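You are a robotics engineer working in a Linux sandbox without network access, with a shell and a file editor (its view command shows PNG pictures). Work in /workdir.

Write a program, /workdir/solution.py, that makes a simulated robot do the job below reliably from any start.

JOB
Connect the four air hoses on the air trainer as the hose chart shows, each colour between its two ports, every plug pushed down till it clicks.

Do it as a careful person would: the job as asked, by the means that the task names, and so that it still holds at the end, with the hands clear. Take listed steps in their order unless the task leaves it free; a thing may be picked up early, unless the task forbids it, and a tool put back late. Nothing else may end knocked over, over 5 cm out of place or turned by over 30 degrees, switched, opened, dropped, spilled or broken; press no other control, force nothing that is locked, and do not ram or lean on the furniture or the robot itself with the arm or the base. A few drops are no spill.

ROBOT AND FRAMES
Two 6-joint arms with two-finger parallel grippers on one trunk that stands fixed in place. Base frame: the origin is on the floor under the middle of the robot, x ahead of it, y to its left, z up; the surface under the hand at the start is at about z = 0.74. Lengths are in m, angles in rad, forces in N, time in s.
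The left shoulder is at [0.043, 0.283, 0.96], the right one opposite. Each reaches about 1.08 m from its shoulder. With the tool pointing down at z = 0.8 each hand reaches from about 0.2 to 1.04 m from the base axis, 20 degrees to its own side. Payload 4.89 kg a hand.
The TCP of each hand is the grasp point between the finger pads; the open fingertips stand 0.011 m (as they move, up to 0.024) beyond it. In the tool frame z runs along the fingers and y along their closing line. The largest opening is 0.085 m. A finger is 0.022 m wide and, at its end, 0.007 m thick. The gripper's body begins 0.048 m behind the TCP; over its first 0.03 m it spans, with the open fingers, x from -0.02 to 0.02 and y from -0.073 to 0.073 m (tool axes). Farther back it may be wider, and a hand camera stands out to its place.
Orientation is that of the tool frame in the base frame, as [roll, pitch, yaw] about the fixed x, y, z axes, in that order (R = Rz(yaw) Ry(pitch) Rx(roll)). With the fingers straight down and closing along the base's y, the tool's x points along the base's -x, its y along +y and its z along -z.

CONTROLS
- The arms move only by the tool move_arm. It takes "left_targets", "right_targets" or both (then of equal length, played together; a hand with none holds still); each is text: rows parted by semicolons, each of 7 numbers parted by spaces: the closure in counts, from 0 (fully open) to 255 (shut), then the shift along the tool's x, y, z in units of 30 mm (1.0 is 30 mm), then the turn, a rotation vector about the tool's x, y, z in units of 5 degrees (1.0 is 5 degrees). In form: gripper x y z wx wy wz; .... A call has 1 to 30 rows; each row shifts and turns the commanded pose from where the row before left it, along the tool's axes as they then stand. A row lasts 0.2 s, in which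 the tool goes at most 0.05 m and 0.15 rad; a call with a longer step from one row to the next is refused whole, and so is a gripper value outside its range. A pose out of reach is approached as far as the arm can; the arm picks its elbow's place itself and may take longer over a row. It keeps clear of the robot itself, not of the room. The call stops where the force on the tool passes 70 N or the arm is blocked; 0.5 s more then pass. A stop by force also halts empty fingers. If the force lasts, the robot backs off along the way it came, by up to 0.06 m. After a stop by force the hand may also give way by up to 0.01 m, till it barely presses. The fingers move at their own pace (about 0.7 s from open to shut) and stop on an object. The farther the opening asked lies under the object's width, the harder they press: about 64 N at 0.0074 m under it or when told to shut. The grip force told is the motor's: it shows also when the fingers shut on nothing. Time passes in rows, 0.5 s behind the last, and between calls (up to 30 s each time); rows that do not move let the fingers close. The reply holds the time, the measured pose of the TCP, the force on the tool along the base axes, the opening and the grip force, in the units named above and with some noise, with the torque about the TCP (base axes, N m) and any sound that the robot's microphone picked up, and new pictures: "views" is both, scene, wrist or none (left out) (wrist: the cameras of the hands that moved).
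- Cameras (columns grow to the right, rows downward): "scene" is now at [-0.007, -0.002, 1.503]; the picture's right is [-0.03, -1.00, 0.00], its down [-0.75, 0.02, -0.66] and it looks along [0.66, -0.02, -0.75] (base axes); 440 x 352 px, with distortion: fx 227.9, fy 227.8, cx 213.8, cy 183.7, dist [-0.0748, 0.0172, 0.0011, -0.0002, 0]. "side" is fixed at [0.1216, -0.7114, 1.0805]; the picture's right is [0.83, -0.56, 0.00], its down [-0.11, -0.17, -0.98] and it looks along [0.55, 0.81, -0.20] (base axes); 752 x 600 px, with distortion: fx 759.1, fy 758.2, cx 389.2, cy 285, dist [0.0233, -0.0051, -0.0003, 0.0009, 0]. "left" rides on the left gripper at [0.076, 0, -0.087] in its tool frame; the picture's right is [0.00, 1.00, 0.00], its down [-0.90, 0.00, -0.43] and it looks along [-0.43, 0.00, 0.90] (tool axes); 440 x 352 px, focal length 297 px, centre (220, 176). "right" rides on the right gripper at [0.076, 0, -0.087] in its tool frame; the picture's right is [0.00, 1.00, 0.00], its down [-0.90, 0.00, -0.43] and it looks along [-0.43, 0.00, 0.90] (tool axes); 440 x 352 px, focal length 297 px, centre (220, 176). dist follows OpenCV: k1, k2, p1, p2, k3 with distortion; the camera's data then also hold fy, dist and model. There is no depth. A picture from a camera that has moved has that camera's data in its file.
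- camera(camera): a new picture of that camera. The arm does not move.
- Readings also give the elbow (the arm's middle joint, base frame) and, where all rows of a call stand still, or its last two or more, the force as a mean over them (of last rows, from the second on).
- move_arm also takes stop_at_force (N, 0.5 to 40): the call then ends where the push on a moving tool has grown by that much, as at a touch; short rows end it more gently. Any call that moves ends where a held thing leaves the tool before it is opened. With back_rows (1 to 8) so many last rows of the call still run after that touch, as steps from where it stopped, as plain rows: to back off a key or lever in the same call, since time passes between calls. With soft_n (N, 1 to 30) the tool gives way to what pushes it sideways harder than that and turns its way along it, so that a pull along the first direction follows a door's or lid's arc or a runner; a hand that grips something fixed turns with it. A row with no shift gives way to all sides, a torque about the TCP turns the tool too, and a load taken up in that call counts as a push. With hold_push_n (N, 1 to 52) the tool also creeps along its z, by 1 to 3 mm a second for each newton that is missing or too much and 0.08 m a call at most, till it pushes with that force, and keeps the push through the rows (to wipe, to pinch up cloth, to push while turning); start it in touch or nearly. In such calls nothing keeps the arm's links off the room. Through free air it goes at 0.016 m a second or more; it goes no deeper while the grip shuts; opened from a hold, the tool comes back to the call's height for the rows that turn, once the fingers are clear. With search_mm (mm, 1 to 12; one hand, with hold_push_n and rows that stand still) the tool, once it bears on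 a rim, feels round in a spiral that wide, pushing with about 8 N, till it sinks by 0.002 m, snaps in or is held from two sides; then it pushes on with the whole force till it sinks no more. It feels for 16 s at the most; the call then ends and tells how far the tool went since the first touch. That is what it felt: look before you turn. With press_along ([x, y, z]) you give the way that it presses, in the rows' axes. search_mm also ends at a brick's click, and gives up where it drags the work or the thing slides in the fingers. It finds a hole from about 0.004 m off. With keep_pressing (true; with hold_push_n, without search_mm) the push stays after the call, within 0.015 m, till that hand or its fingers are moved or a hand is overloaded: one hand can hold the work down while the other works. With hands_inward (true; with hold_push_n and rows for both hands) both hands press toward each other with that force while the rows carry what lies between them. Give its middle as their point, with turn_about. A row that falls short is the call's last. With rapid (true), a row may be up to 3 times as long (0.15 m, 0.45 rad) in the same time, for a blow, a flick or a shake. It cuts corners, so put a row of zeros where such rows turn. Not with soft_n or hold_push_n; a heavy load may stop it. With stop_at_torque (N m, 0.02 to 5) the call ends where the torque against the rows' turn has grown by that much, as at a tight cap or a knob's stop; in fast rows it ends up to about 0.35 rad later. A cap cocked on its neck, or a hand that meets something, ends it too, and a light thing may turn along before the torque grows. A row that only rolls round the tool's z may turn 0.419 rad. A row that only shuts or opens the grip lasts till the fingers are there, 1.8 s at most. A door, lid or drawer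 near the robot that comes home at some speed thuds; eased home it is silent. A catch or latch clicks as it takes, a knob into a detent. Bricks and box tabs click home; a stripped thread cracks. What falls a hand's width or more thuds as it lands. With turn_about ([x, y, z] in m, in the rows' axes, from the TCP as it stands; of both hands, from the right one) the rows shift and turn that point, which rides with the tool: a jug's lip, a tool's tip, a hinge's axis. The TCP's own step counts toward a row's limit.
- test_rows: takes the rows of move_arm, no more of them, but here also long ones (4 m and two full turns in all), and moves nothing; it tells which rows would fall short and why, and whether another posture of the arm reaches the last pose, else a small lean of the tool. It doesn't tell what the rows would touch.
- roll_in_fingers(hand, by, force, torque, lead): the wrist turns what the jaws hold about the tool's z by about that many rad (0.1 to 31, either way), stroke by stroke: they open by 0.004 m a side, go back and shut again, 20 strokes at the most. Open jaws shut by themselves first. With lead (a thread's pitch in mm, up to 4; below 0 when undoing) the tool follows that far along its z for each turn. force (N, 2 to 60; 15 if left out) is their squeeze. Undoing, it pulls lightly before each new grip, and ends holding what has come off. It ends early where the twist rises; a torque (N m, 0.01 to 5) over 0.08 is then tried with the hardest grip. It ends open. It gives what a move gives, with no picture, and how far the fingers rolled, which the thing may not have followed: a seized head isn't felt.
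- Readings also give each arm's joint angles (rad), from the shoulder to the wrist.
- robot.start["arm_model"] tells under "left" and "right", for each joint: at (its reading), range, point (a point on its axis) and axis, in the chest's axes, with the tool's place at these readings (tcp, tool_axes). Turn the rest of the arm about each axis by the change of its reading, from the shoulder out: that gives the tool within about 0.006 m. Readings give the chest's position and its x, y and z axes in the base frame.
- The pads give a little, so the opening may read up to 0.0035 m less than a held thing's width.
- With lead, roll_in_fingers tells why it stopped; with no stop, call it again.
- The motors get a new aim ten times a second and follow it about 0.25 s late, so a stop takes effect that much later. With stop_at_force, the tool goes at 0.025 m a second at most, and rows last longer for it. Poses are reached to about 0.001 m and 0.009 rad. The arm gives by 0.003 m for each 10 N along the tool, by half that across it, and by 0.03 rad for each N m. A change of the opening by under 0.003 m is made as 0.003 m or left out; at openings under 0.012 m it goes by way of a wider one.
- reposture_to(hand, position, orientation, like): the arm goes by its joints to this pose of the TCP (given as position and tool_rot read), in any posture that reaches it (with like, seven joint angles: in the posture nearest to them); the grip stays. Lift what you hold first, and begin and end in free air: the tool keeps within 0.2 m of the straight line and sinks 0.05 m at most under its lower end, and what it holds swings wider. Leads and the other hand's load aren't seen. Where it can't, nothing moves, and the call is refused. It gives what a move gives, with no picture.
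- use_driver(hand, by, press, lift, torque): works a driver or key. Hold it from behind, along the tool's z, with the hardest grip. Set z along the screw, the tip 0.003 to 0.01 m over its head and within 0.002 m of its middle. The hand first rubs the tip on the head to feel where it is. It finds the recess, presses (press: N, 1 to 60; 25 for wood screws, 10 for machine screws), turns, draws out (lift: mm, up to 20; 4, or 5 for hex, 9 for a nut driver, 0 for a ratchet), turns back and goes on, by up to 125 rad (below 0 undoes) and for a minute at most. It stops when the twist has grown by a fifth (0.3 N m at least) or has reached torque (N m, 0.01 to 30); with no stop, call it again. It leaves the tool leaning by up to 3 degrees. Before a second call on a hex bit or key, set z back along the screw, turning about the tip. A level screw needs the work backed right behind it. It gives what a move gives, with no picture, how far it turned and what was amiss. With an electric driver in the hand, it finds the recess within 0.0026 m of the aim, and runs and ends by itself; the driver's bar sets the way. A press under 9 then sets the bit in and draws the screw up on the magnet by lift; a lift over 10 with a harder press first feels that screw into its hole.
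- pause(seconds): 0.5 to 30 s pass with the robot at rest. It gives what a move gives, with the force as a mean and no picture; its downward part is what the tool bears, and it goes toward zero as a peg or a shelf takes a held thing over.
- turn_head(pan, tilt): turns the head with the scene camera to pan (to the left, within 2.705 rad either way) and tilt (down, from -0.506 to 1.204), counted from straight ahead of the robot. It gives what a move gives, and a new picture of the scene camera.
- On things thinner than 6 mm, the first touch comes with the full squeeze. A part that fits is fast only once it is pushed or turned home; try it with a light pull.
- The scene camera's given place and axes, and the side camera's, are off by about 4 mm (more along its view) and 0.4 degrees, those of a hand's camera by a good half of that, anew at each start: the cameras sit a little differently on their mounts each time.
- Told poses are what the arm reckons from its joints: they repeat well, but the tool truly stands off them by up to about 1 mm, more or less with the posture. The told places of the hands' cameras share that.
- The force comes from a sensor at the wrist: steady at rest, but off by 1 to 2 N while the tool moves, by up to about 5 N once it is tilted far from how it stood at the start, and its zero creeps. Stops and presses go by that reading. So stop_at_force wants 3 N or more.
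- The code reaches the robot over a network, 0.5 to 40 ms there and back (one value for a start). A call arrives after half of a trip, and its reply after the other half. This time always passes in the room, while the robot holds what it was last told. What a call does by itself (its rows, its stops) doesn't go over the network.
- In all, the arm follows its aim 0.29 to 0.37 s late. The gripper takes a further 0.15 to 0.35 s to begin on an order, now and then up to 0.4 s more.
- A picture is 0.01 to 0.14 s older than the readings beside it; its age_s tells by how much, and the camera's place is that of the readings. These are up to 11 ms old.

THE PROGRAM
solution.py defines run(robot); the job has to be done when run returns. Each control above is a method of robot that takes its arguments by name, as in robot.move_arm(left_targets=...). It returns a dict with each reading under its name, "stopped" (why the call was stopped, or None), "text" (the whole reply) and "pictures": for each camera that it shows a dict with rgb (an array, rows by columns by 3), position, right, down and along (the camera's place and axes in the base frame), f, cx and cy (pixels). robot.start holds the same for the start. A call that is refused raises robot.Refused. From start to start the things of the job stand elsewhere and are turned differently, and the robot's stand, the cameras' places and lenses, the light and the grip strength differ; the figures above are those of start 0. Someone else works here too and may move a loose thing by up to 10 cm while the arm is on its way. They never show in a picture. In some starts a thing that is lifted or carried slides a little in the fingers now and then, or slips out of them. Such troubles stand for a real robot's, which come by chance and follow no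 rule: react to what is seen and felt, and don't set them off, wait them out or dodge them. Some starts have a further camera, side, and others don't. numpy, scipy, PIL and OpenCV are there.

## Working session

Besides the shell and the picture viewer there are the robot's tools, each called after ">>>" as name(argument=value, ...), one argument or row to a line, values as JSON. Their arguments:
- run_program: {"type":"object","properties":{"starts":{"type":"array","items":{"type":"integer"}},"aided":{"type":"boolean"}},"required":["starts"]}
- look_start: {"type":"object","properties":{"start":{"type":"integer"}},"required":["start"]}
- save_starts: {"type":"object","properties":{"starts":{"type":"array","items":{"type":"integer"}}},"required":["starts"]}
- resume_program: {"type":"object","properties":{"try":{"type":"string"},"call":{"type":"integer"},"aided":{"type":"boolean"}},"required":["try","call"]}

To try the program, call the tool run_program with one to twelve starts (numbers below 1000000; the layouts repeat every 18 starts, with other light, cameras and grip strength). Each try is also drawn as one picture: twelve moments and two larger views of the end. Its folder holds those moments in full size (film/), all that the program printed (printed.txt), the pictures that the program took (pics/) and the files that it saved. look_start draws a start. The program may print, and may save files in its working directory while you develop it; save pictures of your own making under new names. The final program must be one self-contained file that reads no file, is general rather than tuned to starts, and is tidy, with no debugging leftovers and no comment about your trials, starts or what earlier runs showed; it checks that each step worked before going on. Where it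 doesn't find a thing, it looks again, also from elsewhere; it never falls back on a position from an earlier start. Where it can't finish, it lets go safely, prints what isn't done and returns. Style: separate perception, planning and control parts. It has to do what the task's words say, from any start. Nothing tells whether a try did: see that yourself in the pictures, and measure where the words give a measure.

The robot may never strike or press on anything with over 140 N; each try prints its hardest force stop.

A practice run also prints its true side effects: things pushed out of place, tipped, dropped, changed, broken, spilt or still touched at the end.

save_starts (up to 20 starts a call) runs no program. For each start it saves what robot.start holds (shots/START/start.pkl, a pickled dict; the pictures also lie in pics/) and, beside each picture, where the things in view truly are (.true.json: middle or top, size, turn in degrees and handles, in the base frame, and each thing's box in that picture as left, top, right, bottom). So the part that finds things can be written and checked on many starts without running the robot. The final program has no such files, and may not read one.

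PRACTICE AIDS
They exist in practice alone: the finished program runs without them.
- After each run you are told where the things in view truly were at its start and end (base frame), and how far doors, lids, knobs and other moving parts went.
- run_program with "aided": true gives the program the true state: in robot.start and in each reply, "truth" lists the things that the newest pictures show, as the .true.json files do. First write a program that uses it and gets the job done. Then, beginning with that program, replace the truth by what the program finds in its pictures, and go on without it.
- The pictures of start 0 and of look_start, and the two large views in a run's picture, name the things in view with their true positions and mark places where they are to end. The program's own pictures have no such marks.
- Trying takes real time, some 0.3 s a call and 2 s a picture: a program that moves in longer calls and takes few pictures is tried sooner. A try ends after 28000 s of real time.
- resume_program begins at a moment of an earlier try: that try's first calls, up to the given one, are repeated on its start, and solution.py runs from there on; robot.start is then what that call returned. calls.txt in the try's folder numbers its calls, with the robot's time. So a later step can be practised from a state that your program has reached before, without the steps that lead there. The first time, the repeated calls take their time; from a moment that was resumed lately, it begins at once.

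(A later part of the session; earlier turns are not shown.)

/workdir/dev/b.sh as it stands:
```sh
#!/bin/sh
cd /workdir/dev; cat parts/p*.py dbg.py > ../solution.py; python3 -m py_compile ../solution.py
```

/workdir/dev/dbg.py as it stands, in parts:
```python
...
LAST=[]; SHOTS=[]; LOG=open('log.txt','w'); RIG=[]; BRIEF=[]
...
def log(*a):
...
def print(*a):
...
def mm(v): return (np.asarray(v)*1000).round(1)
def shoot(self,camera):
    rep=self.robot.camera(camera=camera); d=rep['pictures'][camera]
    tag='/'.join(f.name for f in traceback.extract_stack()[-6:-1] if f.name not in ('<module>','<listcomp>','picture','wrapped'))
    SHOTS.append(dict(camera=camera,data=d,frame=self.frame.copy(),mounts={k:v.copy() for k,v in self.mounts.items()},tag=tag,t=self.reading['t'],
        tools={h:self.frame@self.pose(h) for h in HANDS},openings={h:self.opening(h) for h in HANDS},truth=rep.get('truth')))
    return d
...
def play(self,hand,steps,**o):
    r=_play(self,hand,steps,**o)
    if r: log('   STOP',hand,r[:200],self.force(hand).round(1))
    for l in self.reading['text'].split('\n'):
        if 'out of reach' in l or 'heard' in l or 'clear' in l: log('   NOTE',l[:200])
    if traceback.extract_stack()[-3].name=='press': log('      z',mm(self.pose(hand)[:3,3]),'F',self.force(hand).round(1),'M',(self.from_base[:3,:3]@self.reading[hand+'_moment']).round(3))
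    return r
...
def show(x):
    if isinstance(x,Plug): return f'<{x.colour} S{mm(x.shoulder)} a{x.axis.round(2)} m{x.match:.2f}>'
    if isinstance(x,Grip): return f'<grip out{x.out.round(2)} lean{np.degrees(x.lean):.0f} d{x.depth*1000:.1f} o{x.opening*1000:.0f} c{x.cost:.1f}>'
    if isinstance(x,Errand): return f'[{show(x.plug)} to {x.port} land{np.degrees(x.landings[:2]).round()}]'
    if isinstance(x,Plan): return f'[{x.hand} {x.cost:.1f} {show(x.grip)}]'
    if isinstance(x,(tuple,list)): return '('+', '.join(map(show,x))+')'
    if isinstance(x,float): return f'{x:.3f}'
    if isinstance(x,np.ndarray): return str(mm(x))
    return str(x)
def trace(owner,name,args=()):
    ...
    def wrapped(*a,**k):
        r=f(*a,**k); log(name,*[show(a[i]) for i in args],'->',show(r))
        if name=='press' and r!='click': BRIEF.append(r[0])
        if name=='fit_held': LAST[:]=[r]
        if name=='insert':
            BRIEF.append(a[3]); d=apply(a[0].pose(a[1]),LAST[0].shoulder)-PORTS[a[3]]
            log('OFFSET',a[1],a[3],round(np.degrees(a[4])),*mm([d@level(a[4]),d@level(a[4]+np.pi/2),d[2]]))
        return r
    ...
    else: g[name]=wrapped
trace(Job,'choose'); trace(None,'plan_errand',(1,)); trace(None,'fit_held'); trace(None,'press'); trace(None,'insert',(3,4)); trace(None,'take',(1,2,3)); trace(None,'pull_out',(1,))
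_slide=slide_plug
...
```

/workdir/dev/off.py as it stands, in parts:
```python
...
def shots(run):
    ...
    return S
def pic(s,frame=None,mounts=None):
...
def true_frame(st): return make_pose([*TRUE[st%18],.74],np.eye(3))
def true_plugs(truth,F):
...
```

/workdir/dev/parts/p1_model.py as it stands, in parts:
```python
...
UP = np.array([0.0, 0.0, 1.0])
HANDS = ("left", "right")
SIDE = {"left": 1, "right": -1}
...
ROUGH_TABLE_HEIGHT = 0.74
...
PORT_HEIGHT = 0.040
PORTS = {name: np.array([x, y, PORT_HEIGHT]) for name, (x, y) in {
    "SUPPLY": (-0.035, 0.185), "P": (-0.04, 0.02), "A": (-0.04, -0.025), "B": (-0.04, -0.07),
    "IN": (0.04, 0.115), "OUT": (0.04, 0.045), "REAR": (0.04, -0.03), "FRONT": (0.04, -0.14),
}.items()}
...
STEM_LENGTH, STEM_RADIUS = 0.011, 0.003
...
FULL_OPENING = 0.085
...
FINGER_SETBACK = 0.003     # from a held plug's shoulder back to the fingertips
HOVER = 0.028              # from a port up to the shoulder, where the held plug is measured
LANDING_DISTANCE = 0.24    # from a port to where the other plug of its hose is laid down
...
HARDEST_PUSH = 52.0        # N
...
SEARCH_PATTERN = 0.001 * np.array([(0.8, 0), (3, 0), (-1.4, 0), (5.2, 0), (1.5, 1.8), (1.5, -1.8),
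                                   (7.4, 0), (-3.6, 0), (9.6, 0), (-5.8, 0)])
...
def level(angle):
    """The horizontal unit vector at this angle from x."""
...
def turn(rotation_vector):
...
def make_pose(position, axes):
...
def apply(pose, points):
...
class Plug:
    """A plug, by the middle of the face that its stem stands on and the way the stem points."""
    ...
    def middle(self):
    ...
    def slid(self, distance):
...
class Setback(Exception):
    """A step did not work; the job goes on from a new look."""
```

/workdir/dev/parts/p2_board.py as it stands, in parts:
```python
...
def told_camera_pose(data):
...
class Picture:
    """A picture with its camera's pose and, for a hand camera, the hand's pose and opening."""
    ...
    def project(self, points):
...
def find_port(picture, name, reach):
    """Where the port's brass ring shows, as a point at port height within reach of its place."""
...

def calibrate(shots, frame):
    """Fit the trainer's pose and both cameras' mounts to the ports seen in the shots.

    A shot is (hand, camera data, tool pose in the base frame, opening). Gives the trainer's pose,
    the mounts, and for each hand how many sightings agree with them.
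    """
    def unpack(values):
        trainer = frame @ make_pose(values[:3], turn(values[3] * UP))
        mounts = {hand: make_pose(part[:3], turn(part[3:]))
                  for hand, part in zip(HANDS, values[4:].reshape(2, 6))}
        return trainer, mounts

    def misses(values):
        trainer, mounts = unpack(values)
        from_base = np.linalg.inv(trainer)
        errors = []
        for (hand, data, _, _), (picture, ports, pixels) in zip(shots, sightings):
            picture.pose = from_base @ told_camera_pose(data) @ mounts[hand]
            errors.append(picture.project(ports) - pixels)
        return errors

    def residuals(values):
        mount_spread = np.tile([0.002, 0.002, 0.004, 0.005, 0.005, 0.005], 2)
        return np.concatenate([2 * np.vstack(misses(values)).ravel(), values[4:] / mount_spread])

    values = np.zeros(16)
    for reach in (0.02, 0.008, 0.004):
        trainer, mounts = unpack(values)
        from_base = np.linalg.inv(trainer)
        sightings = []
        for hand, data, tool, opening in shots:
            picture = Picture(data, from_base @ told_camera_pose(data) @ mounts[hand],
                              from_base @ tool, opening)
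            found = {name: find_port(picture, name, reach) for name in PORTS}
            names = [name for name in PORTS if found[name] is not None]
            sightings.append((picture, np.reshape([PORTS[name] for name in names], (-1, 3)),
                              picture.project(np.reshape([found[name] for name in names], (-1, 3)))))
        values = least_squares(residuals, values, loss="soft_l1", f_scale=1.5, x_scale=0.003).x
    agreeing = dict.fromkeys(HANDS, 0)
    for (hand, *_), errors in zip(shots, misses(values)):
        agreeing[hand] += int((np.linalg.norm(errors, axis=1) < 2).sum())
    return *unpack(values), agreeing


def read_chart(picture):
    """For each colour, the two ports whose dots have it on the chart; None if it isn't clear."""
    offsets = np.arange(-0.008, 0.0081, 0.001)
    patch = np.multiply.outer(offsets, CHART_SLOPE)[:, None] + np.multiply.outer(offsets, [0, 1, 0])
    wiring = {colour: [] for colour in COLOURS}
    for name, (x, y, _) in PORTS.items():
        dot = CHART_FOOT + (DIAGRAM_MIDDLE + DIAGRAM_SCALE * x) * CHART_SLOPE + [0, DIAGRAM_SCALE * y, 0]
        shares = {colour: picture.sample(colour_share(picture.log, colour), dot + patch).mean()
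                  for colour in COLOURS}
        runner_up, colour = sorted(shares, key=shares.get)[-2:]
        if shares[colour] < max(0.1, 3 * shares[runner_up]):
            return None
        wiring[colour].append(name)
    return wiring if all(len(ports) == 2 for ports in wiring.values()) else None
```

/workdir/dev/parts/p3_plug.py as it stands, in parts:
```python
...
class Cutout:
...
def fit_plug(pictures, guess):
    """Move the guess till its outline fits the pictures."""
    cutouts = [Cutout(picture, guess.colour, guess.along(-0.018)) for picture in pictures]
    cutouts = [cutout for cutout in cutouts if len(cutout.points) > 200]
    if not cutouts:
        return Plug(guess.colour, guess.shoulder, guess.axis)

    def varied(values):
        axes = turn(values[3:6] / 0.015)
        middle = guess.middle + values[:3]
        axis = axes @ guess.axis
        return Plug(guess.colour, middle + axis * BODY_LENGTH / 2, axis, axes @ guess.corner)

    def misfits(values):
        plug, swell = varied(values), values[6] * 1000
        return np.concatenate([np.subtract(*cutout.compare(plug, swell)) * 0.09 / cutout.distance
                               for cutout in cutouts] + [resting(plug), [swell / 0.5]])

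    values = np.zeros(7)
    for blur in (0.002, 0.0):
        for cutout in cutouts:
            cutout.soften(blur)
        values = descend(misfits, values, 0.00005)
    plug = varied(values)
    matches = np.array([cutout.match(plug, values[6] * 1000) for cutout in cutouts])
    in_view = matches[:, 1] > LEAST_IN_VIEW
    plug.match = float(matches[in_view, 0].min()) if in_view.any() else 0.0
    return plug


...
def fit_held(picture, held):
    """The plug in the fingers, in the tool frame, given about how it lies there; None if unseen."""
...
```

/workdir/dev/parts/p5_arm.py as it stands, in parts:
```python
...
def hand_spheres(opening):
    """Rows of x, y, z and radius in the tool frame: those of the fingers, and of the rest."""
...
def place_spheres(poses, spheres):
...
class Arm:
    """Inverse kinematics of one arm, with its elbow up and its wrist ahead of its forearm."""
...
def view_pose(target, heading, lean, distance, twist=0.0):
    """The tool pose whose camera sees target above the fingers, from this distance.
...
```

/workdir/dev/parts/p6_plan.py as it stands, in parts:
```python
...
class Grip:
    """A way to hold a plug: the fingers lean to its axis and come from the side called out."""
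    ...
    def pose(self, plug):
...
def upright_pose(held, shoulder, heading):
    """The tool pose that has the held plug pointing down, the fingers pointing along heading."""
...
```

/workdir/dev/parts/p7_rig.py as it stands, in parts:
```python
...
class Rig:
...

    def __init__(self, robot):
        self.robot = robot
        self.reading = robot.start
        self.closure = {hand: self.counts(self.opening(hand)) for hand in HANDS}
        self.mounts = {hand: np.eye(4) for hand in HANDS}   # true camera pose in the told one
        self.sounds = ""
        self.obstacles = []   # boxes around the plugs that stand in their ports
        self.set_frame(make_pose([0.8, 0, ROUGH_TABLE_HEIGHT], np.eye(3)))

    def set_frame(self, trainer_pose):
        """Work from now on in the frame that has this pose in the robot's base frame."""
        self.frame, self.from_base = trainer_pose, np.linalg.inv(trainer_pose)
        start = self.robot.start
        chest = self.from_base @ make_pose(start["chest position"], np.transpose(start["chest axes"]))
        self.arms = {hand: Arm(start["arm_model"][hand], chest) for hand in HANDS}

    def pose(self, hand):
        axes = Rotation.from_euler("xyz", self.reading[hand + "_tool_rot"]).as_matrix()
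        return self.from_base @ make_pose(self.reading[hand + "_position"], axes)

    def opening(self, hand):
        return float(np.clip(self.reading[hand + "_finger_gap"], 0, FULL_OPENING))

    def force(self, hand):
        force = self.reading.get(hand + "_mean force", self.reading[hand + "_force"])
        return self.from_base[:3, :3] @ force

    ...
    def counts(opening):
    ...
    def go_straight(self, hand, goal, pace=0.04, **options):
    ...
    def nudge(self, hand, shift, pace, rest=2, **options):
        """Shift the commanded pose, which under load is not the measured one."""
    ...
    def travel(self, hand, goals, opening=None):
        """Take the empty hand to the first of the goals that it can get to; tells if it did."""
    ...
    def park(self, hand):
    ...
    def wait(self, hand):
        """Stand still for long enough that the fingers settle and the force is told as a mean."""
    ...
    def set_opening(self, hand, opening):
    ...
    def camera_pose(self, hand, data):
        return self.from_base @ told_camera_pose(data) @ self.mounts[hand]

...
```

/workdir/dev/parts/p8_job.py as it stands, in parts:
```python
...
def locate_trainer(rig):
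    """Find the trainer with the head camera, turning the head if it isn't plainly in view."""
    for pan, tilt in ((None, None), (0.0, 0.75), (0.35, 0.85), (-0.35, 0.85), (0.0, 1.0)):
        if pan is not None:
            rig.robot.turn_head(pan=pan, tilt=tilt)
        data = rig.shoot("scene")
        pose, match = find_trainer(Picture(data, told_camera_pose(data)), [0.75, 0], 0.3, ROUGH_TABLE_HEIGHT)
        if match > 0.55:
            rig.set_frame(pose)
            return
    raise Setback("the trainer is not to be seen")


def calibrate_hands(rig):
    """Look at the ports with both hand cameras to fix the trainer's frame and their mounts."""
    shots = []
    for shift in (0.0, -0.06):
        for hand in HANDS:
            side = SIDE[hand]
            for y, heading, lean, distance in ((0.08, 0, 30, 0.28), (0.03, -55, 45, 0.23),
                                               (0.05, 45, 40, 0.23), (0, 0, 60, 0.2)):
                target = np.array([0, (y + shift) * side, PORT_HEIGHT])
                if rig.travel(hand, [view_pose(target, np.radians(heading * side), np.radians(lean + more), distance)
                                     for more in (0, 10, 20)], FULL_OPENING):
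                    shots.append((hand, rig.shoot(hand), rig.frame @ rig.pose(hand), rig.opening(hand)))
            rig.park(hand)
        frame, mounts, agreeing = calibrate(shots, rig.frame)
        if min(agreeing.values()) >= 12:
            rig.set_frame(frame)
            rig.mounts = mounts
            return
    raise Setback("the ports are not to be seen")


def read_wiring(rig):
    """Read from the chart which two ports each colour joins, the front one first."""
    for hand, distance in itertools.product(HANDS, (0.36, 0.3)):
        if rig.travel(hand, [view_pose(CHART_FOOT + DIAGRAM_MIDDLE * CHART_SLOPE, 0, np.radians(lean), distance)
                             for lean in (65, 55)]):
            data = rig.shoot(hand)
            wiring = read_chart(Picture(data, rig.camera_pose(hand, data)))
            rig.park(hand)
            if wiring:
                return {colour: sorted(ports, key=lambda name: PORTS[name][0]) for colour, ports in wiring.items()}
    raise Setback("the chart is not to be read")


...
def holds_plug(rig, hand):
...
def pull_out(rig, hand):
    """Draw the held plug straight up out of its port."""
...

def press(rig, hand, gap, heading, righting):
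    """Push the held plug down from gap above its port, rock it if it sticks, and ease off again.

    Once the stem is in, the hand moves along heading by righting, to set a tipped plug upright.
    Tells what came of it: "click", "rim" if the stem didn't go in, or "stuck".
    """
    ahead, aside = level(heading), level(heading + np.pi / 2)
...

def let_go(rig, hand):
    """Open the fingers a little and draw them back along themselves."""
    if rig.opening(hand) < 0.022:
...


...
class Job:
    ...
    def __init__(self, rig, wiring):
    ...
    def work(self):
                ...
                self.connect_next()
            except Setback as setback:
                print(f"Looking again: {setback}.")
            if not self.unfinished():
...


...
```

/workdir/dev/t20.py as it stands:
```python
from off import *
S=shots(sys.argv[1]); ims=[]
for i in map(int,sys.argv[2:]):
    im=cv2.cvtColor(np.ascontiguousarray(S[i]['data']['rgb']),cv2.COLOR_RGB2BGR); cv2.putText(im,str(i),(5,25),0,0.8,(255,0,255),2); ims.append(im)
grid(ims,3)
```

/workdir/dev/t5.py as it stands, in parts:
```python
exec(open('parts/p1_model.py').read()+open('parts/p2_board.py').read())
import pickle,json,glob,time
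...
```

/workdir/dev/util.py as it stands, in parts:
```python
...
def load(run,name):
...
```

```bash
cd /workdir/dev; cat > t24.py <<'E'
# plug height (close looks, no resting prior) with calibration variants
from off import *
import os,re
from multiprocessing import Pool
def resting(plug): return np.zeros(2)
def percal(S,h,sig,z=None):
    F=S[-1]['frame']; obs=[]
    for s in S:
        if s['camera']==h and 'calibrate' in s['tag']:
            p=pic(s,F,S[-1]['mounts'])
            for n in PORTS:
                f=find_port(p,n,0.005)
                if f is not None: obs.append((s,n,p.project(f)))
    def un(v): return F@make_pose(v[6:9],turn(v[9]*UP)),make_pose(v[:3],turn(v[3:6]))
    def res(v):
        G,M=un(v); out=[]
        for s,n,px in obs:
            d=s['data']; pose=np.linalg.inv(G)@told_camera_pose(d)@M; l=(PORTS[n]-pose[:3,3])@pose[:3,:3]
            out.append(l[:2]/l[2]*d['f']+[d['cx']-.5,d['cy']-.5]-px)
        return np.concatenate([np.ravel(out)/sig,v[:6]/[.0015,.0015,.003,.004,.004,.004],[0 if z is None else (G[2,3]-z)/0.0003]])
    r=least_squares(res,np.zeros(10),loss='soft_l1',f_scale=1.5,x_scale=0.003)
    return (*un(r.x),np.sqrt(np.diag(np.linalg.inv(r.jac.T@r.jac)))[8])
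def one(run):
    run=os.path.basename(run); st=int(run.split('start')[1]); S=shots(run)
    out=[f'{run[4:]:8s}']
    for h in HANDS:
      for var in (0,1):
        if var==0: frame,mounts=S[-1]['frame'],S[-1]['mounts']; txt=''
        else:
            frame,m,sd=percal(S,h,0.25); mounts={h:m}; txt=f' dF{((frame[:3,3]-true_frame(st)[:3,3])*1000).round(1)}±{sd*1000:.1f}'
        E=[]
        for i,s in enumerate(S):
            if s['camera']==h and len(E)<4 and s['tag'].endswith('take') and S[i-1]['tag'].endswith('look_closely') and S[i-2]['tag'].endswith('look_closely') and S[i-1]['camera']==s['camera']:
                P=[pic(S[j],frame,mounts) for j in (i-2,i-1,i)]
                tcp=P[2].tool[:3,3]
                T=sorted(true_plugs(s['truth'],frame),key=lambda t:np.linalg.norm(t.middle-tcp+[0,0,0.06]))
                if not T or abs(T[0].axis[2])>0.15 or np.linalg.norm(T[0].middle-tcp+[0,0,0.06])>0.04: continue
                q=fit_plug(P,T[0]); E.append((q.middle[2]*1000,q.match))
        if E: out.append(f"{h[0]}{np.mean(E,axis=0)[0]:.1f} m{np.mean(E,axis=0)[1]:.2f}"+txt)
    return ' | '.join(out)
with Pool(2) as p: print('\n'.join(p.map(one,sorted(glob.glob('/workdir/runs/01[012]_*')))))
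E
time OMP_NUM_THREADS=1 python3 t24.py
```

```text
start0   | l7.0 m0.87 | l7.3 m0.87 dF[ 0.8  0.6 -0.4]±0.4 | r7.6 m0.92 | r7.4 m0.93 dF[-0.6  0.8 -0.2]±0.4
start11  | l6.5 m0.90 | l6.7 m0.92 dF[ 0.9  0.4 -0.8]±0.5 | r7.5 m0.93 | r6.9 m0.92 dF[-0.5 -0.3 -1.5]±0.5
start4   | l6.5 m0.89 | l7.0 m0.90 dF[-0.3 -1.1 -0.8]±0.4 | r6.6 m0.92 | r7.0 m0.93 dF[0.6 0.2 0.5]±0.4
start1   | l7.5 m0.91 | l7.2 m0.90 dF[ 0.1 -1.2 -0.5]±0.4 | r6.6 m0.87 | r7.2 m0.88 dF[ 0.1 -0.1  0.6]±0.4
start16  | l9.4 m0.89 | l9.1 m0.92 dF[-0.  -0.9 -1.7]±0.4 | r6.7 m0.91 | r7.2 m0.92 dF[0.6 0.1 0.6]±0.4
start2   | l6.6 m0.89 | l6.6 m0.89 dF[ 0.6 -0.4 -0.5]±0.4 | r7.0 m0.90 | r7.2 m0.90 dF[0.2 0.3 0.6]±0.4
start3   | l7.7 m0.90 | l7.9 m0.91 dF[ 0.6  0.1 -1.1]±0.4 | r7.2 m0.82 | r7.0 m0.83 dF[-0.4 -0.7 -0.5]±0.5
start7   | l7.0 m0.92 | l7.0 m0.92 dF[-0.9 -0.3  0.1]±0.4 | r7.4 m0.92 | r7.7 m0.92 dF[0.1 0.3 0.5]±0.4
start9   | l6.7 m0.90 | l6.9 m0.91 dF[ 0.3  0.3 -1.2]±0.4 | r7.3 m0.91 | r7.0 m0.91 dF[-1.  -0.4 -0.5]±0.4
start12  | l7.2 m0.88 | l6.8 m0.89 dF[-1.2  0.2 -0.5]±0.4 | r7.4 m0.90 | r7.3 m0.91 dF[ 0.2 -0.6 -1.1]±0.4
start13  | l7.0 m0.91 | l7.1 m0.91 dF[-0.5  0.5 -0.3]±0.4 | r7.6 m0.91 | r7.3 m0.92 dF[ 0.1 -0.6 -0.2]±0.4
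start15  | l7.6 m0.92 | l7.8 m0.93 dF[ 0.7  0.1 -1.2]±0.4 | r7.2 m0.89 | r7.1 m0.90 dF[-0.2  0.1  1. ]±0.4
start16  | l8.2 m0.88 | l7.2 m0.91 dF[ 0.  -0.9 -1.6]±0.4 | r6.4 m0.91 | r7.0 m0.92 dF[0.6 0.2 0.5]±0.4
start17  | l7.9 m0.92 | l7.2 m0.91 dF[-0.4 -1.3 -1.2]±0.4 | r6.6 m0.90 | r7.1 m0.91 dF[-0.1  0.2 -1.1]±0.4
start8   | l4.5 m0.81 | l7.0 m0.91 dF[ 0.8  1.1 -1.3]±0.4 | r7.8 m0.87 | r7.0 m0.87 dF[-0.8 -0.8 -2.5]±0.4
real	0m50.776s
user	1m34.454s
sys	0m0.686s
```

```bash
cd /workdir/dev; cat > t21.py <<'E'
from off import *
import re,os
# true tilt of the held plug at hover, and what the presses came to
for run in sorted(glob.glob('/workdir/runs/'+sys.argv[1])):
  run=os.path.basename(run); S=pickle.load(open(f'/workdir/runs/{run}/shots.pkl','rb')); out=[]
  L=open(f'/workdir/runs/{run}/log.txt').read()
  for i,s in enumerate(S):
    if not s['tag'].endswith('insert'): continue
    tcp=s['tools'][s['camera']]; c=apply(tcp,[0,0,0.027])
    T=[t for t in s['truth'] or [] if t['name'].endswith('hose plug') and np.linalg.norm(t['centre']-c)<0.02]
    pr=''.join(x[0] for x in re.findall(rf'#{i+1} press -> (\w+)',L))
    d=re.findall(rf'#{i} take .*lean(\d+) d(\S+)',L)
    out.append(f"{T[0].get('tilt',0) if T else '?'}°g{s['openings'][s['camera']]*1000:.0f}d{d[0][1][0] if d else ''}:{pr}")
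  print(run[4:],' '.join(out))
E
python3 t21.py '01[012]_*'
```

```text
start0 1°g17d4:c 2°g17d4:c 3°g17d4:rrc 0°g15d6:rrc 1°g17d4:c 1°g17d4:c 2°g17d3:c 1°g17d6:c 2°g17d6:c
start11 0°g17d4:c 1°g17d6:c 1°g17d6:c 1°g15d6:c 2°g17d4:rc 2°g15d6:c 2°g17d6:c 1°g17d6:c 1°g17d6:rrrc
start4 4°g15d4:rc 1°g17d6:c 1°g17d4:c 2°g17d6:c 1°g17d4:c 1°g17d6:c 1°g17d4:c 1°g17d6:c
start1 0°g17d4:c 0°g17d6:c 0°g17d4:c 1°g17d6:c 1°g17d4:c 1°g16d4:c 1°g17d4:c 1°g15d6:c
start16 4°g15d4:rrrc 1°g17d6:c 0°g17d4:c 2°g15d6:rc 11°g17d4:rrrrrrrsr 13°g15d6:rrrrrrrrr 11°g17d6:rrrrrrrc 2°g15d6:c 2°g17d6:c 0°g17d4:c 1°g17d6:c
start2 1°g17d4:c 1°g17d6:c 1°g17d4:c 2°g17d6:c 2°g16d3:c 0°g17d6:c 2°g17d6:c 1°g17d3:c 0°g17d4:c 2°g17d6:c
start3 0°g17d6:rc 2°g15d6:rrrrrc 1°g17d6:c 2°g15d6:rc 1°g16d4:rc 2°g16d6:rc 1°g16d6:c 0°g17d6:c 1°g17d6:c
start7 0°g17d4:c 0°g17d6:c 1°g17d4:c 3°g15d3:c 1°g17d4:c 2°g15d3:c 1°g17d4:c 2°g17d6:c
start9 1°g17d4:c 1°g17d6:rc 0°g17d6:c 3°g16d6:c 1°g17d4:rc 1°g17d6:c 1°g17d6:c 0°g17d6:c 3°g16d6:rrrc
start12 1°g17d4:c 6°g17d6:rc 1°g17d6:c 2°g16d4:c 1°g17d6:c 2°g17d6:c 1°g17d6:c 1°g17d4:c
start13 1°g17d4:c 4°g17d6:rc 1°g17d6:c 1°g17d4:srrrrs 16°g15d6:rrrrrrrrrr 6°g16d6:rrc 5°g15d6:rrrrrrrc 4°g15d6:rsrrrrrrrr 2°g17d6:c 9°g15d6:rc 6°g17d3:c 1°g17d6:c 1°g17d6:c 2°g15d6:c 3°g17d6:c
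start15 0°g17d4:c 3°g15d6:rrc 0°g17d6:c 2°g16d3:rrc 1°g17d6:c 3°g15d3:c 1°g17d4:c 2°g17d6:c
start16 0°g17d4:rc 2°g15d6:c 0°g17d4:c 2°g17d6:c 1°g17d4:c 1°g17d4:c 3°g15d4:c 2°g17d6:c
start17 0°g17d4:c 0°g17d6:c 0°g17d4:rrrrc 1°g17d4:c 1°g17d4:c 3°g15d3:c 0°g17d4:rc 1°g17d6:c
start8 0°g17d6:c 0°g17d4:rrrc 0°g17d6:c 3°g17d3:rrrrrrrrrr 1°g15d6:rrrrrrsrrr 3°g17d6:rc 1°g17d6:rc 2°g17d3:rrrc 1°g17d6:rrrrrc 1°g17d4:rrrsrrrrrr 1°g15d6: 3°g15d6: 4°g17d6:c
```

```bash
cd /workdir/dev; python3 t20.py 012_start8 106 113 120
```

```text
(no output)
```

View /workdir/view/a.png

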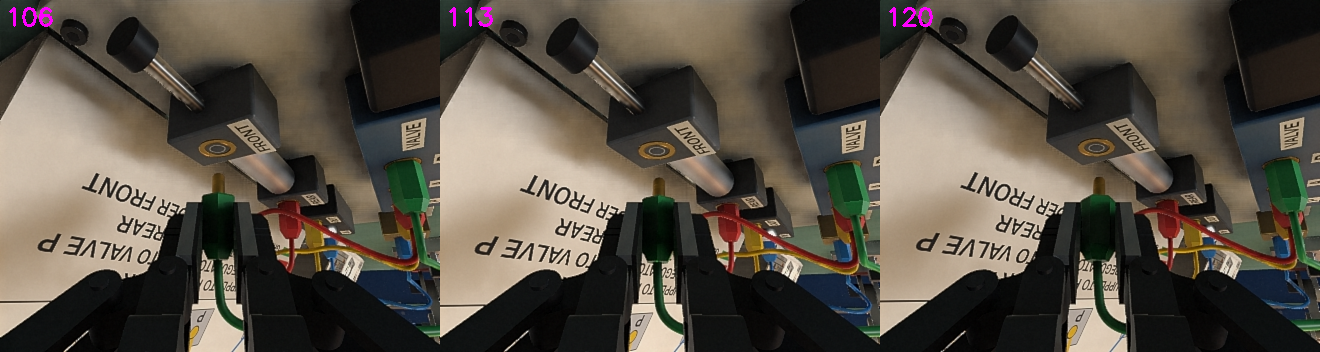

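```bash
cd /workdir/dev; python3 - <<'E'
import glob,re,numpy as np
rows=[]
for f in sorted(glob.glob('/workdir/runs/01[012]_*/log.txt')):
    tr=[]; out=[]
    L=open(f).read().split('\n')
    for k,l in enumerate(L):
        m=re.search(r' z \[(.*?)\] F \[(.*?)\]',l)
        if m: tr.append((float(m[1].split()[2]),float(m[2].split()[2])))
        if 'press ->' in l:
            if 'rim' not in l:
                off=L[k+2].split()[-1] if 'click' in l else 'STUCK'
                out.append(f"{len(tr)-2}:{max(t[1] for t in tr):.0f}N/{off}")
            tr=[]
    print(f.split('/')[3][4:],' '.join(out))
E
awk '/insert OUT/{print}' ../runs/012_start17/log.txt; grep -B14 'insert OUT' ../runs/012_start17/log.txt | cut -c1-110
```

```text
start0 6:41N/c0.6>] 5:30N/c0.0>] 7:48N/None 5:32N/c0.0>] 7:43N/c8.8>] 6:39N/c9.1>] 6:34N/c0.0>] 5:31N/c0.0>] 5:30N/m0.90>
start11 5:27N/c0.0>] 5:26N/c0.0>] 6:35N/None 5:30N/c0.0>] 5:23N/c0.0>] 5:24N/c1.6>] 6:29N/c0.0>] 4:19N/c0.3>] 6:26N/m0.88>
start4 9:48N/c0.0>] 5:27N/c0.0>] 6:40N/c0.0>] 5:29N/None 5:29N/c0.0>] 5:30N/c0.0>] 4:19N/c0.0>] 5:29N/m0.87>
start1 7:37N/1.0 6:32N/0.6 5:30N/0.9 4:16N/1.2 5:27N/0.6 6:28N/-1.2 4:19N/0.3 5:23N/1.1
start16 7:44N/-0.3 4:18N/0.9 5:26N/0.4 5:26N/1.8 14:56N/STUCK 8:52N/-2.7 4:17N/-0.2 5:29N/0.4 6:40N/0.0 4:21N/0.6
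start2 5:26N/1.0 6:34N/0.5 5:26N/0.3 5:26N/-0.3 5:24N/1.2 4:20N/0.7 5:27N/0.7 5:23N/0.5 5:30N/0.8 5:24N/1.2
start3 5:25N/0.4 4:18N/1.3 5:29N/0.6 5:28N/0.3 5:22N/0.7 4:21N/0.7 5:21N/0.2 5:31N/0.6 4:17N/0.8
start7 5:23N/1.2 5:27N/0.3 4:20N/1.1 6:32N/-0.1 4:17N/0.8 5:25N/0.1 5:28N/0.7 6:34N/0.2
start9 6:34N/0.8 6:41N/0.1 4:24N/1.2 5:28N/-0.3 5:30N/0.8 4:21N/1.2 8:48N/-0.3 4:22N/1.3 4:19N/0.2
start12 5:29N/0.7 6:31N/0.4 4:18N/0.5 6:36N/-0.7 5:30N/0.8 5:30N/0.9 4:20N/0.8 5:26N/-0.3
start13 6:34N/0.5 5:27N/0.5 4:21N/1.3 16:58N/STUCK 17:58N/STUCK 6:38N/-2.4 5:28N/-0.2 7:45N/STUCK 4:23N/1.1 9:50N/-3.3 4:18N/0.9 4:21N/0.8 5:27N/0.0 5:24N/-0.2 5:27N/0.9
start15 5:24N/0.6 4:18N/1.5 5:25N/1.7 6:26N/-0.6 5:27N/1.7 4:15N/1.5 5:24N/1.0 6:25N/1.4
start16 4:19N/0.6 5:25N/1.1 6:38N/0.1 5:26N/1.8 4:18N/0.4 6:33N/0.2 7:47N/-1.9 4:21N/0.5
start17 5:25N/0.8 6:34N/0.3 4:20N/1.1 9:47N/-1.6 4:20N/0.6 4:14N/0.1 4:21N/0.5 6:40N/0.5
start8 5:22N/0.5 5:23N/-0.2 4:18N/2.1 16:58N/STUCK 7:41N/-0.4 5:26N/-0.4 5:26N/-0.8 5:26N/1.4 19:59N/STUCK 5:23N/0.2
 377.2 #38 insert OUT 1.047 -> None
 359.4 #38 fit_held -> <yellow S[ 4.1  0.  35.1] a[0.67 0.   0.74] m0.68>
 362.3 #38       z [30.  28.  82.6] F [ 0.  -0.4 -1. ] M [ 0.1  -0.08  0.06]
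 364.0 #38       z [30.4 27.9 77.9] F [-0.8  1.2  3.4] M [ 0.23 -0.05  0.13]
 365.4 #38       z [30.3 27.9 75.3] F [-1.9  1.7  8.5] M [ 0.31  -0.081  0.11 ]
 366.8 #38       z [30.3 27.6 74. ] F [-3.6  3.3 15.6] M [ 0.48  -0.091  0.16 ]
 368.2 #38       z [29.9 27.5 72. ] F [-1.6  2.3 21.5] M [ 0.57  -0.231  0.09 ]
 369.7 #38       z [29.6 27.2 71.1] F [-2.6  3.1 29.1] M [ 0.83  -0.222  0.17 ]
 371.1 #38       z [29.9 26.8 70.3] F [-2.9  0.2 35.9] M [ 0.859 -0.292  0.13 ]
 372.5 #38       z [30.3 26.3 69.9] F [-4.3 -0.4 45.4] M [ 0.999 -0.422  0.14 ]
 373.9 #38       z [30.3 26.5 68.6] F [-4.3 -4.  46.8] M [ 0.989 -0.412  0.11 ]
 375.2 #38    NOTE heard: snap
 375.2 #38       z [30.4 26.8 66. ] F [-7.1 -3.9 47.2] M [ 1.029 -0.252  0.21 ]
 377.2 #38       z [31.5 27.4 67.2] F [2.7 2.4 1.6] M [ 0.24 -0.21  0.03]
 377.2 #38 press -> click
 377.2 #38 insert OUT 1.047 -> None
```

```bash
cd /workdir/dev; cp -r parts parts_v12; python3 - <<'E'
import re
def sub(path,a,b,new):
    s=open(path).read(); i=s.index(a); j=s.index(b,i); open(path,'w').write(s[:i]+new+s[j:])
def rep(path,old,new):
    s=open(path).read(); assert s.count(old)==1,(old,s.count(old)); open(path,'w').write(s.replace(old,new))

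sub('parts/p2_board.py','def calibrate(','def read_chart','''def calibrate(shots, frame):
    """Fit the trainer's pose and the camera's mount to the ports seen in one hand's shots.

    A shot is (camera data, tool pose in the base frame, opening). Gives the trainer's pose as
    this arm reckons it, the mount, and how many sightings agree with them.
    """
    def unpack(values):
        return frame @ make_pose(values[:3], turn(values[3] * UP)), make_pose(values[4:7], turn(values[7:]))

    def misses(values):
        trainer, mount = unpack(values)
        errors = [np.zeros((0, 2))]
        for data, picture, ports, pixels in sightings:
            picture.pose = np.linalg.inv(trainer) @ told_camera_pose(data) @ mount
            errors.append(picture.project(ports) - pixels)
        return np.vstack(errors)

    def residuals(values):
        mount_spread = np.array([0.0015, 0.0015, 0.003, 0.004, 0.004, 0.004])
        return np.concatenate([misses(values).ravel() / 0.25, values[4:] / mount_spread])

    values = np.zeros(10)
    for reach in (0.02, 0.008, 0.004):
        trainer, mount = unpack(values)
        from_base = np.linalg.inv(trainer)
        sightings = []
        for data, tool, opening in shots:
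            picture = Picture(data, from_base @ told_camera_pose(data) @ mount, from_base @ tool, opening)
            found = {name: find_port(picture, name, reach) for name in PORTS}
            names = [name for name in PORTS if found[name] is not None]
            if names:
                sightings.append((data, picture, np.array([PORTS[name] for name in names]),
                                  picture.project([found[name] for name in names])))
        values = least_squares(residuals, values, loss="soft_l1", f_scale=1.5, x_scale=0.003).x
    return *unpack(values), int((np.linalg.norm(misses(values), axis=1) < 1.5).sum())


''')
sub('parts/p7_rig.py','    def __init__(self, robot):','    def opening(self','''    def __init__(self, robot):
        self.robot = robot
        self.reading = robot.start
        self.closure = {hand: self.counts(self.opening(hand)) for hand in HANDS}
        self.mounts = {hand: np.eye(4) for hand in HANDS}   # true camera pose in the told one
        self.frames, self.from_base, self.arms = {}, {}, {}
        self.sounds = ""
        self.obstacles = []   # boxes around the plugs that stand in their ports
        for hand in HANDS:
            self.set_frame(hand, make_pose([0.8, 0, ROUGH_TABLE_HEIGHT], np.eye(3)))

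    def set_frame(self, hand, trainer_pose):
        """Set the trainer's pose in the base frame; each arm reckons it a little differently."""
        start = self.robot.start
        chest = make_pose(start["chest position"], np.transpose(start["chest axes"]))
        self.frames[hand], self.from_base[hand] = trainer_pose, np.linalg.inv(trainer_pose)
        self.arms[hand] = Arm(start["arm_model"][hand], self.from_base[hand] @ chest)

    def pose(self, hand):
        axes = Rotation.from_euler("xyz", self.reading[hand + "_tool_rot"]).as_matrix()
        return self.from_base[hand] @ make_pose(self.reading[hand + "_position"], axes)

''')
rep('parts/p7_rig.py','return self.from_base[:3, :3] @ force','return self.from_base[hand][:3, :3] @ force')
rep('parts/p7_rig.py','return self.from_base @ told_camera_pose(data)','return self.from_base[hand] @ told_camera_pose(data)')
rep('parts/p8_job.py','''            rig.set_frame(pose)
''','''            for hand in HANDS:
                rig.set_frame(hand, pose)
''')
sub('parts/p8_job.py','def calibrate_hands','def read_wiring','''def calibrate_hand(rig, hand):
    """Look at the ports with the hand's camera to fix the trainer's frame and the camera's mount."""
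    shots, side = [], SIDE[hand]
    for shift in (0.0, -0.06):
        for y, heading, lean, distance in ((0.08, 0, 30, 0.28), (0.03, -55, 45, 0.23),
                                           (0.05, 45, 40, 0.23), (0, 0, 60, 0.2)):
            target = np.array([0, (y + shift) * side, PORT_HEIGHT])
            if rig.travel(hand, [view_pose(target, np.radians(heading * side), np.radians(lean + more), distance)
                                 for more in (0, 10, 20)], FULL_OPENING):
                shots.append((rig.shoot(hand), rig.frames[hand] @ rig.pose(hand), rig.opening(hand)))
        rig.park(hand)
        frame, mount, agreeing = calibrate(shots, rig.frames[hand])
        if agreeing >= 14:
            rig.set_frame(hand, frame)
            rig.mounts[hand] = mount
            return
    raise Setback("the ports are not to be seen")


''')
rep('parts/p8_job.py','''        calibrate_hands(rig)
''','''        for hand in HANDS:
            calibrate_hand(rig, hand)
''')
sub('parts/p8_job.py','def press(','def let_go','''def press(rig, hand, heading, gap=0.0, righting=0.0, hardest=HARDEST_PUSH):
    """Push the held plug down till it clicks or goes no farther, and ease off again.

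    Its stem starts gap above the port, or else in it. Once the stem is in, the hand moves along
    heading by righting, to set a tipped plug upright. Tells what came of it: "click", "stuck",
    or "rim" if the stem didn't go in.
    """
    ahead, aside = level(heading), level(heading + np.pi / 2)
    rig.wait(hand)
    unloaded, start = rig.force(hand), rig.pose(hand)[:3, 3]
    rig.sounds, missed, touch = "", False, None
    aim, step = start, -(gap + 0.004) * UP
    for _ in range(16):
        if rig.nudge(hand, step, 0.003):
            aim = rig.pose(hand)[:3, 3]
            break
        aim = aim + step
        force, place = rig.force(hand) - unloaded, rig.pose(hand)[:3, 3]
        if touch is None and force[2] > 3:
            touch = place
        missed = (start[2] - place[2] > gap + STEM_LENGTH + 0.012
                  or (gap > 0 and force[2] > 15 and touch[2] - place[2] < 0.0013))
        if missed or "snap" in rig.sounds or force[2] > hardest - 4:
            break
        step = -min((hardest - force[2]) * 0.0005, 0.005) * UP
        if touch is not None:   # give way sideways, but keep the plug from tipping in the fingers
            astray = (touch - place) @ ahead + righting * (force[2] > 13)
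            step = step + 0.00012 * (force @ aside) * aside + np.clip(astray, -0.003, 0.003) * ahead
    rig.nudge(hand, rig.pose(hand)[:3, 3] - aim, 0.006)
    return "click" if "snap" in rig.sounds else "rim" if missed else "stuck"


def stem_is_in(rig, hand, heading):
    """Whether the held plug resists a small move to either side, as it does in a port."""
    aside, forces = level(heading + np.pi / 2), []
    for shift in (0.0025, -0.005, 0.0025):
        rig.nudge(hand, shift * aside, 0.003, rest=3)
        forces.append(rig.force(hand) @ aside)
    return forces[1] - forces[0] > 8


def take_higher(rig, hand, plug, heading):
    """Take the plug that stands in its port anew, with the fingertips well above the port."""
    grip = Grip(-level(heading), np.arccos(-rig.pose(hand)[2, 2]), 0.006, 0.023, from_above=False)
    rig.set_opening(hand, grip.opening)
    rig.go_straight(hand, grip.pose(plug.slid(-CATCH_HEIGHT)), 0.003)
    rig.set_opening(hand, 0)


def press_home(rig, hand, plug, heading, clicked):
    """Finish a push in which the fingers may have slid down the plug; tells if it has clicked."""
    for _ in range(2):
        if not clicked and holds_plug(rig, hand) and stem_is_in(rig, hand, heading):
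            take_higher(rig, hand, plug, heading)
            clicked = press(rig, hand, heading) == "click"
    fingers = place_spheres(rig.pose(hand)[None], hand_spheres(rig.opening(hand))[0])
    if clicked and fingers[..., 2].min() < PORT_HEIGHT + FINGER_SETBACK - 0.0003:
        take_higher(rig, hand, plug, heading)
        press(rig, hand, heading, hardest=30)
    return clicked


def insert(rig, hand, held, name, heading):
    """Bring the held plug from over its port into it, till it clicks."""
    ahead, aside, gap = level(heading), level(heading + np.pi / 2), 0.003
    picture = rig.picture(hand)
    held = fit_held(picture, held) or held   # the fingers' shadow may hide it
    ring = find_port(picture, name, 0.004)
    port = PORTS[name] + (0 if ring is None else ((ring - PORTS[name]) @ aside) * aside)
    for forward, sideways in SEARCH_PATTERN:
        above = port + forward * ahead + sideways * aside + (STEM_LENGTH + gap) * UP
        rig.go_straight(hand, upright_pose(held, above, heading), 0.006, rest=1)
        outcome = press(rig, hand, heading, gap, 0.7 * (np.clip(forward, -0.001, 0.0025) - forward))
        if outcome != "rim":
            if press_home(rig, hand, Plug(held.colour, port, -UP), heading, outcome == "click"):
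                return
            pull_out(rig, hand)
            break
        if not holds_plug(rig, hand):
            raise Setback("the plug slipped out of the fingers")
        rig.nudge(hand, gap * UP, 0.006, rest=1)
    raise Setback(f"the {held.colour} plug did not click into port {name}")


''')
rep('parts/p1_model.py','''HOVER = 0.028 ''','''CATCH_HEIGHT = 0.0045      # from a port up to the shoulder of a plug that has yet to click
HOVER = 0.028 ''')
rep('parts/p3_plug.py','''    plug = varied(values)
    matches =''','''    plug = varied(values)
    if plug.port:   # the port holds it upright
        plug = Plug(plug.colour, np.append(PORTS[plug.port][:2], plug.shoulder[2]), -UP, plug.corner)
    matches =''')
rep('dbg.py','frame=self.frame.copy(),',"frame=self.frames.get(camera,self.frames['left']).copy(),frames=dict(self.frames),")
rep('dbg.py','self.frame@self.pose(h)','self.frames[h]@self.pose(h)')
rep('dbg.py',"self.from_base[:3,:3]@","self.from_base[hand][:3,:3]@")
rep('dbg.py',"if name=='fit_held': LAST[:]=[r]","if name=='fit_held': LAST[:]=[r or a[1]]\n        if name=='take_higher': BRIEF.append('^')")
rep('dbg.py',"trace(None,'pull_out',(1,))","trace(None,'pull_out',(1,)); trace(None,'stem_is_in'); trace(None,'take_higher'); trace(None,'calibrate')")
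rep('dbg.py',"""            BRIEF.append(a[3]); d=apply(a[0].pose(a[1]),LAST[0].shoulder)-PORTS[a[3]]
""","""            BRIEF.append(a[3]); d=apply(a[0].pose(a[1]),LAST[0].shoulder)-PORTS[a[3]]
""")
rep('dbg.py',"    if isinstance(x,np.ndarray): return str(mm(x))","    if isinstance(x,np.ndarray): return str(mm(x[:3,3] if x.shape==(4,4) else x))")
E
sh b.sh; python3 - <<'E'
import sys; sys.path.insert(0,'/workdir/dev')
from off import *
for run in ('012_start8','012_start12'):
    S=shots(run)
    for h in HANDS:
        C=[s for s in S if 'calibrate' in s['tag'] and s['camera']==h]
        t=time.time(); F,M,n=calibrate([(s['data'],s['tools'][h],s['openings'][h]) for s in C],C[0]['frame'])
        print(run,h,(F[:3,3]-true_frame(int(run.split('start')[1]))[:3,3])*1000,M[:3,3]*1000,n,time.time()-t)
    print(calibrate([],C[0]['frame'])[2])
E
```

```text
012_start8 left [ 0.8423  1.0982 -1.2917] [1.003  0.9004 1.4648] 25 0.21133923530578613
012_start8 right [-0.7484 -0.7706 -2.4772] [ 1.2332 -0.4131 -0.1755] 25 0.22307562828063965
0
012_start12 left [-1.1555  0.1879 -0.4599] [ 2.5629  0.5501 -5.4506] 25 0.19658327102661133
012_start12 right [ 0.1731 -0.6129 -1.0961] [-0.022   0.7454 -0.2383] 25 0.1958751678466797
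0
```

```bash
cd /workdir/dev; python3 - <<'E'
def rep(path,old,new):
    s=open(path).read(); assert s.count(old)==1,(old,s.count(old)); open(path,'w').write(s.replace(old,new))
rep('parts/p8_job.py','''            except Setback as setback:
''','''            except (Setback, self.rig.robot.Refused) as setback:
''')
E
sh b.sh
```

```text
(no output)
```

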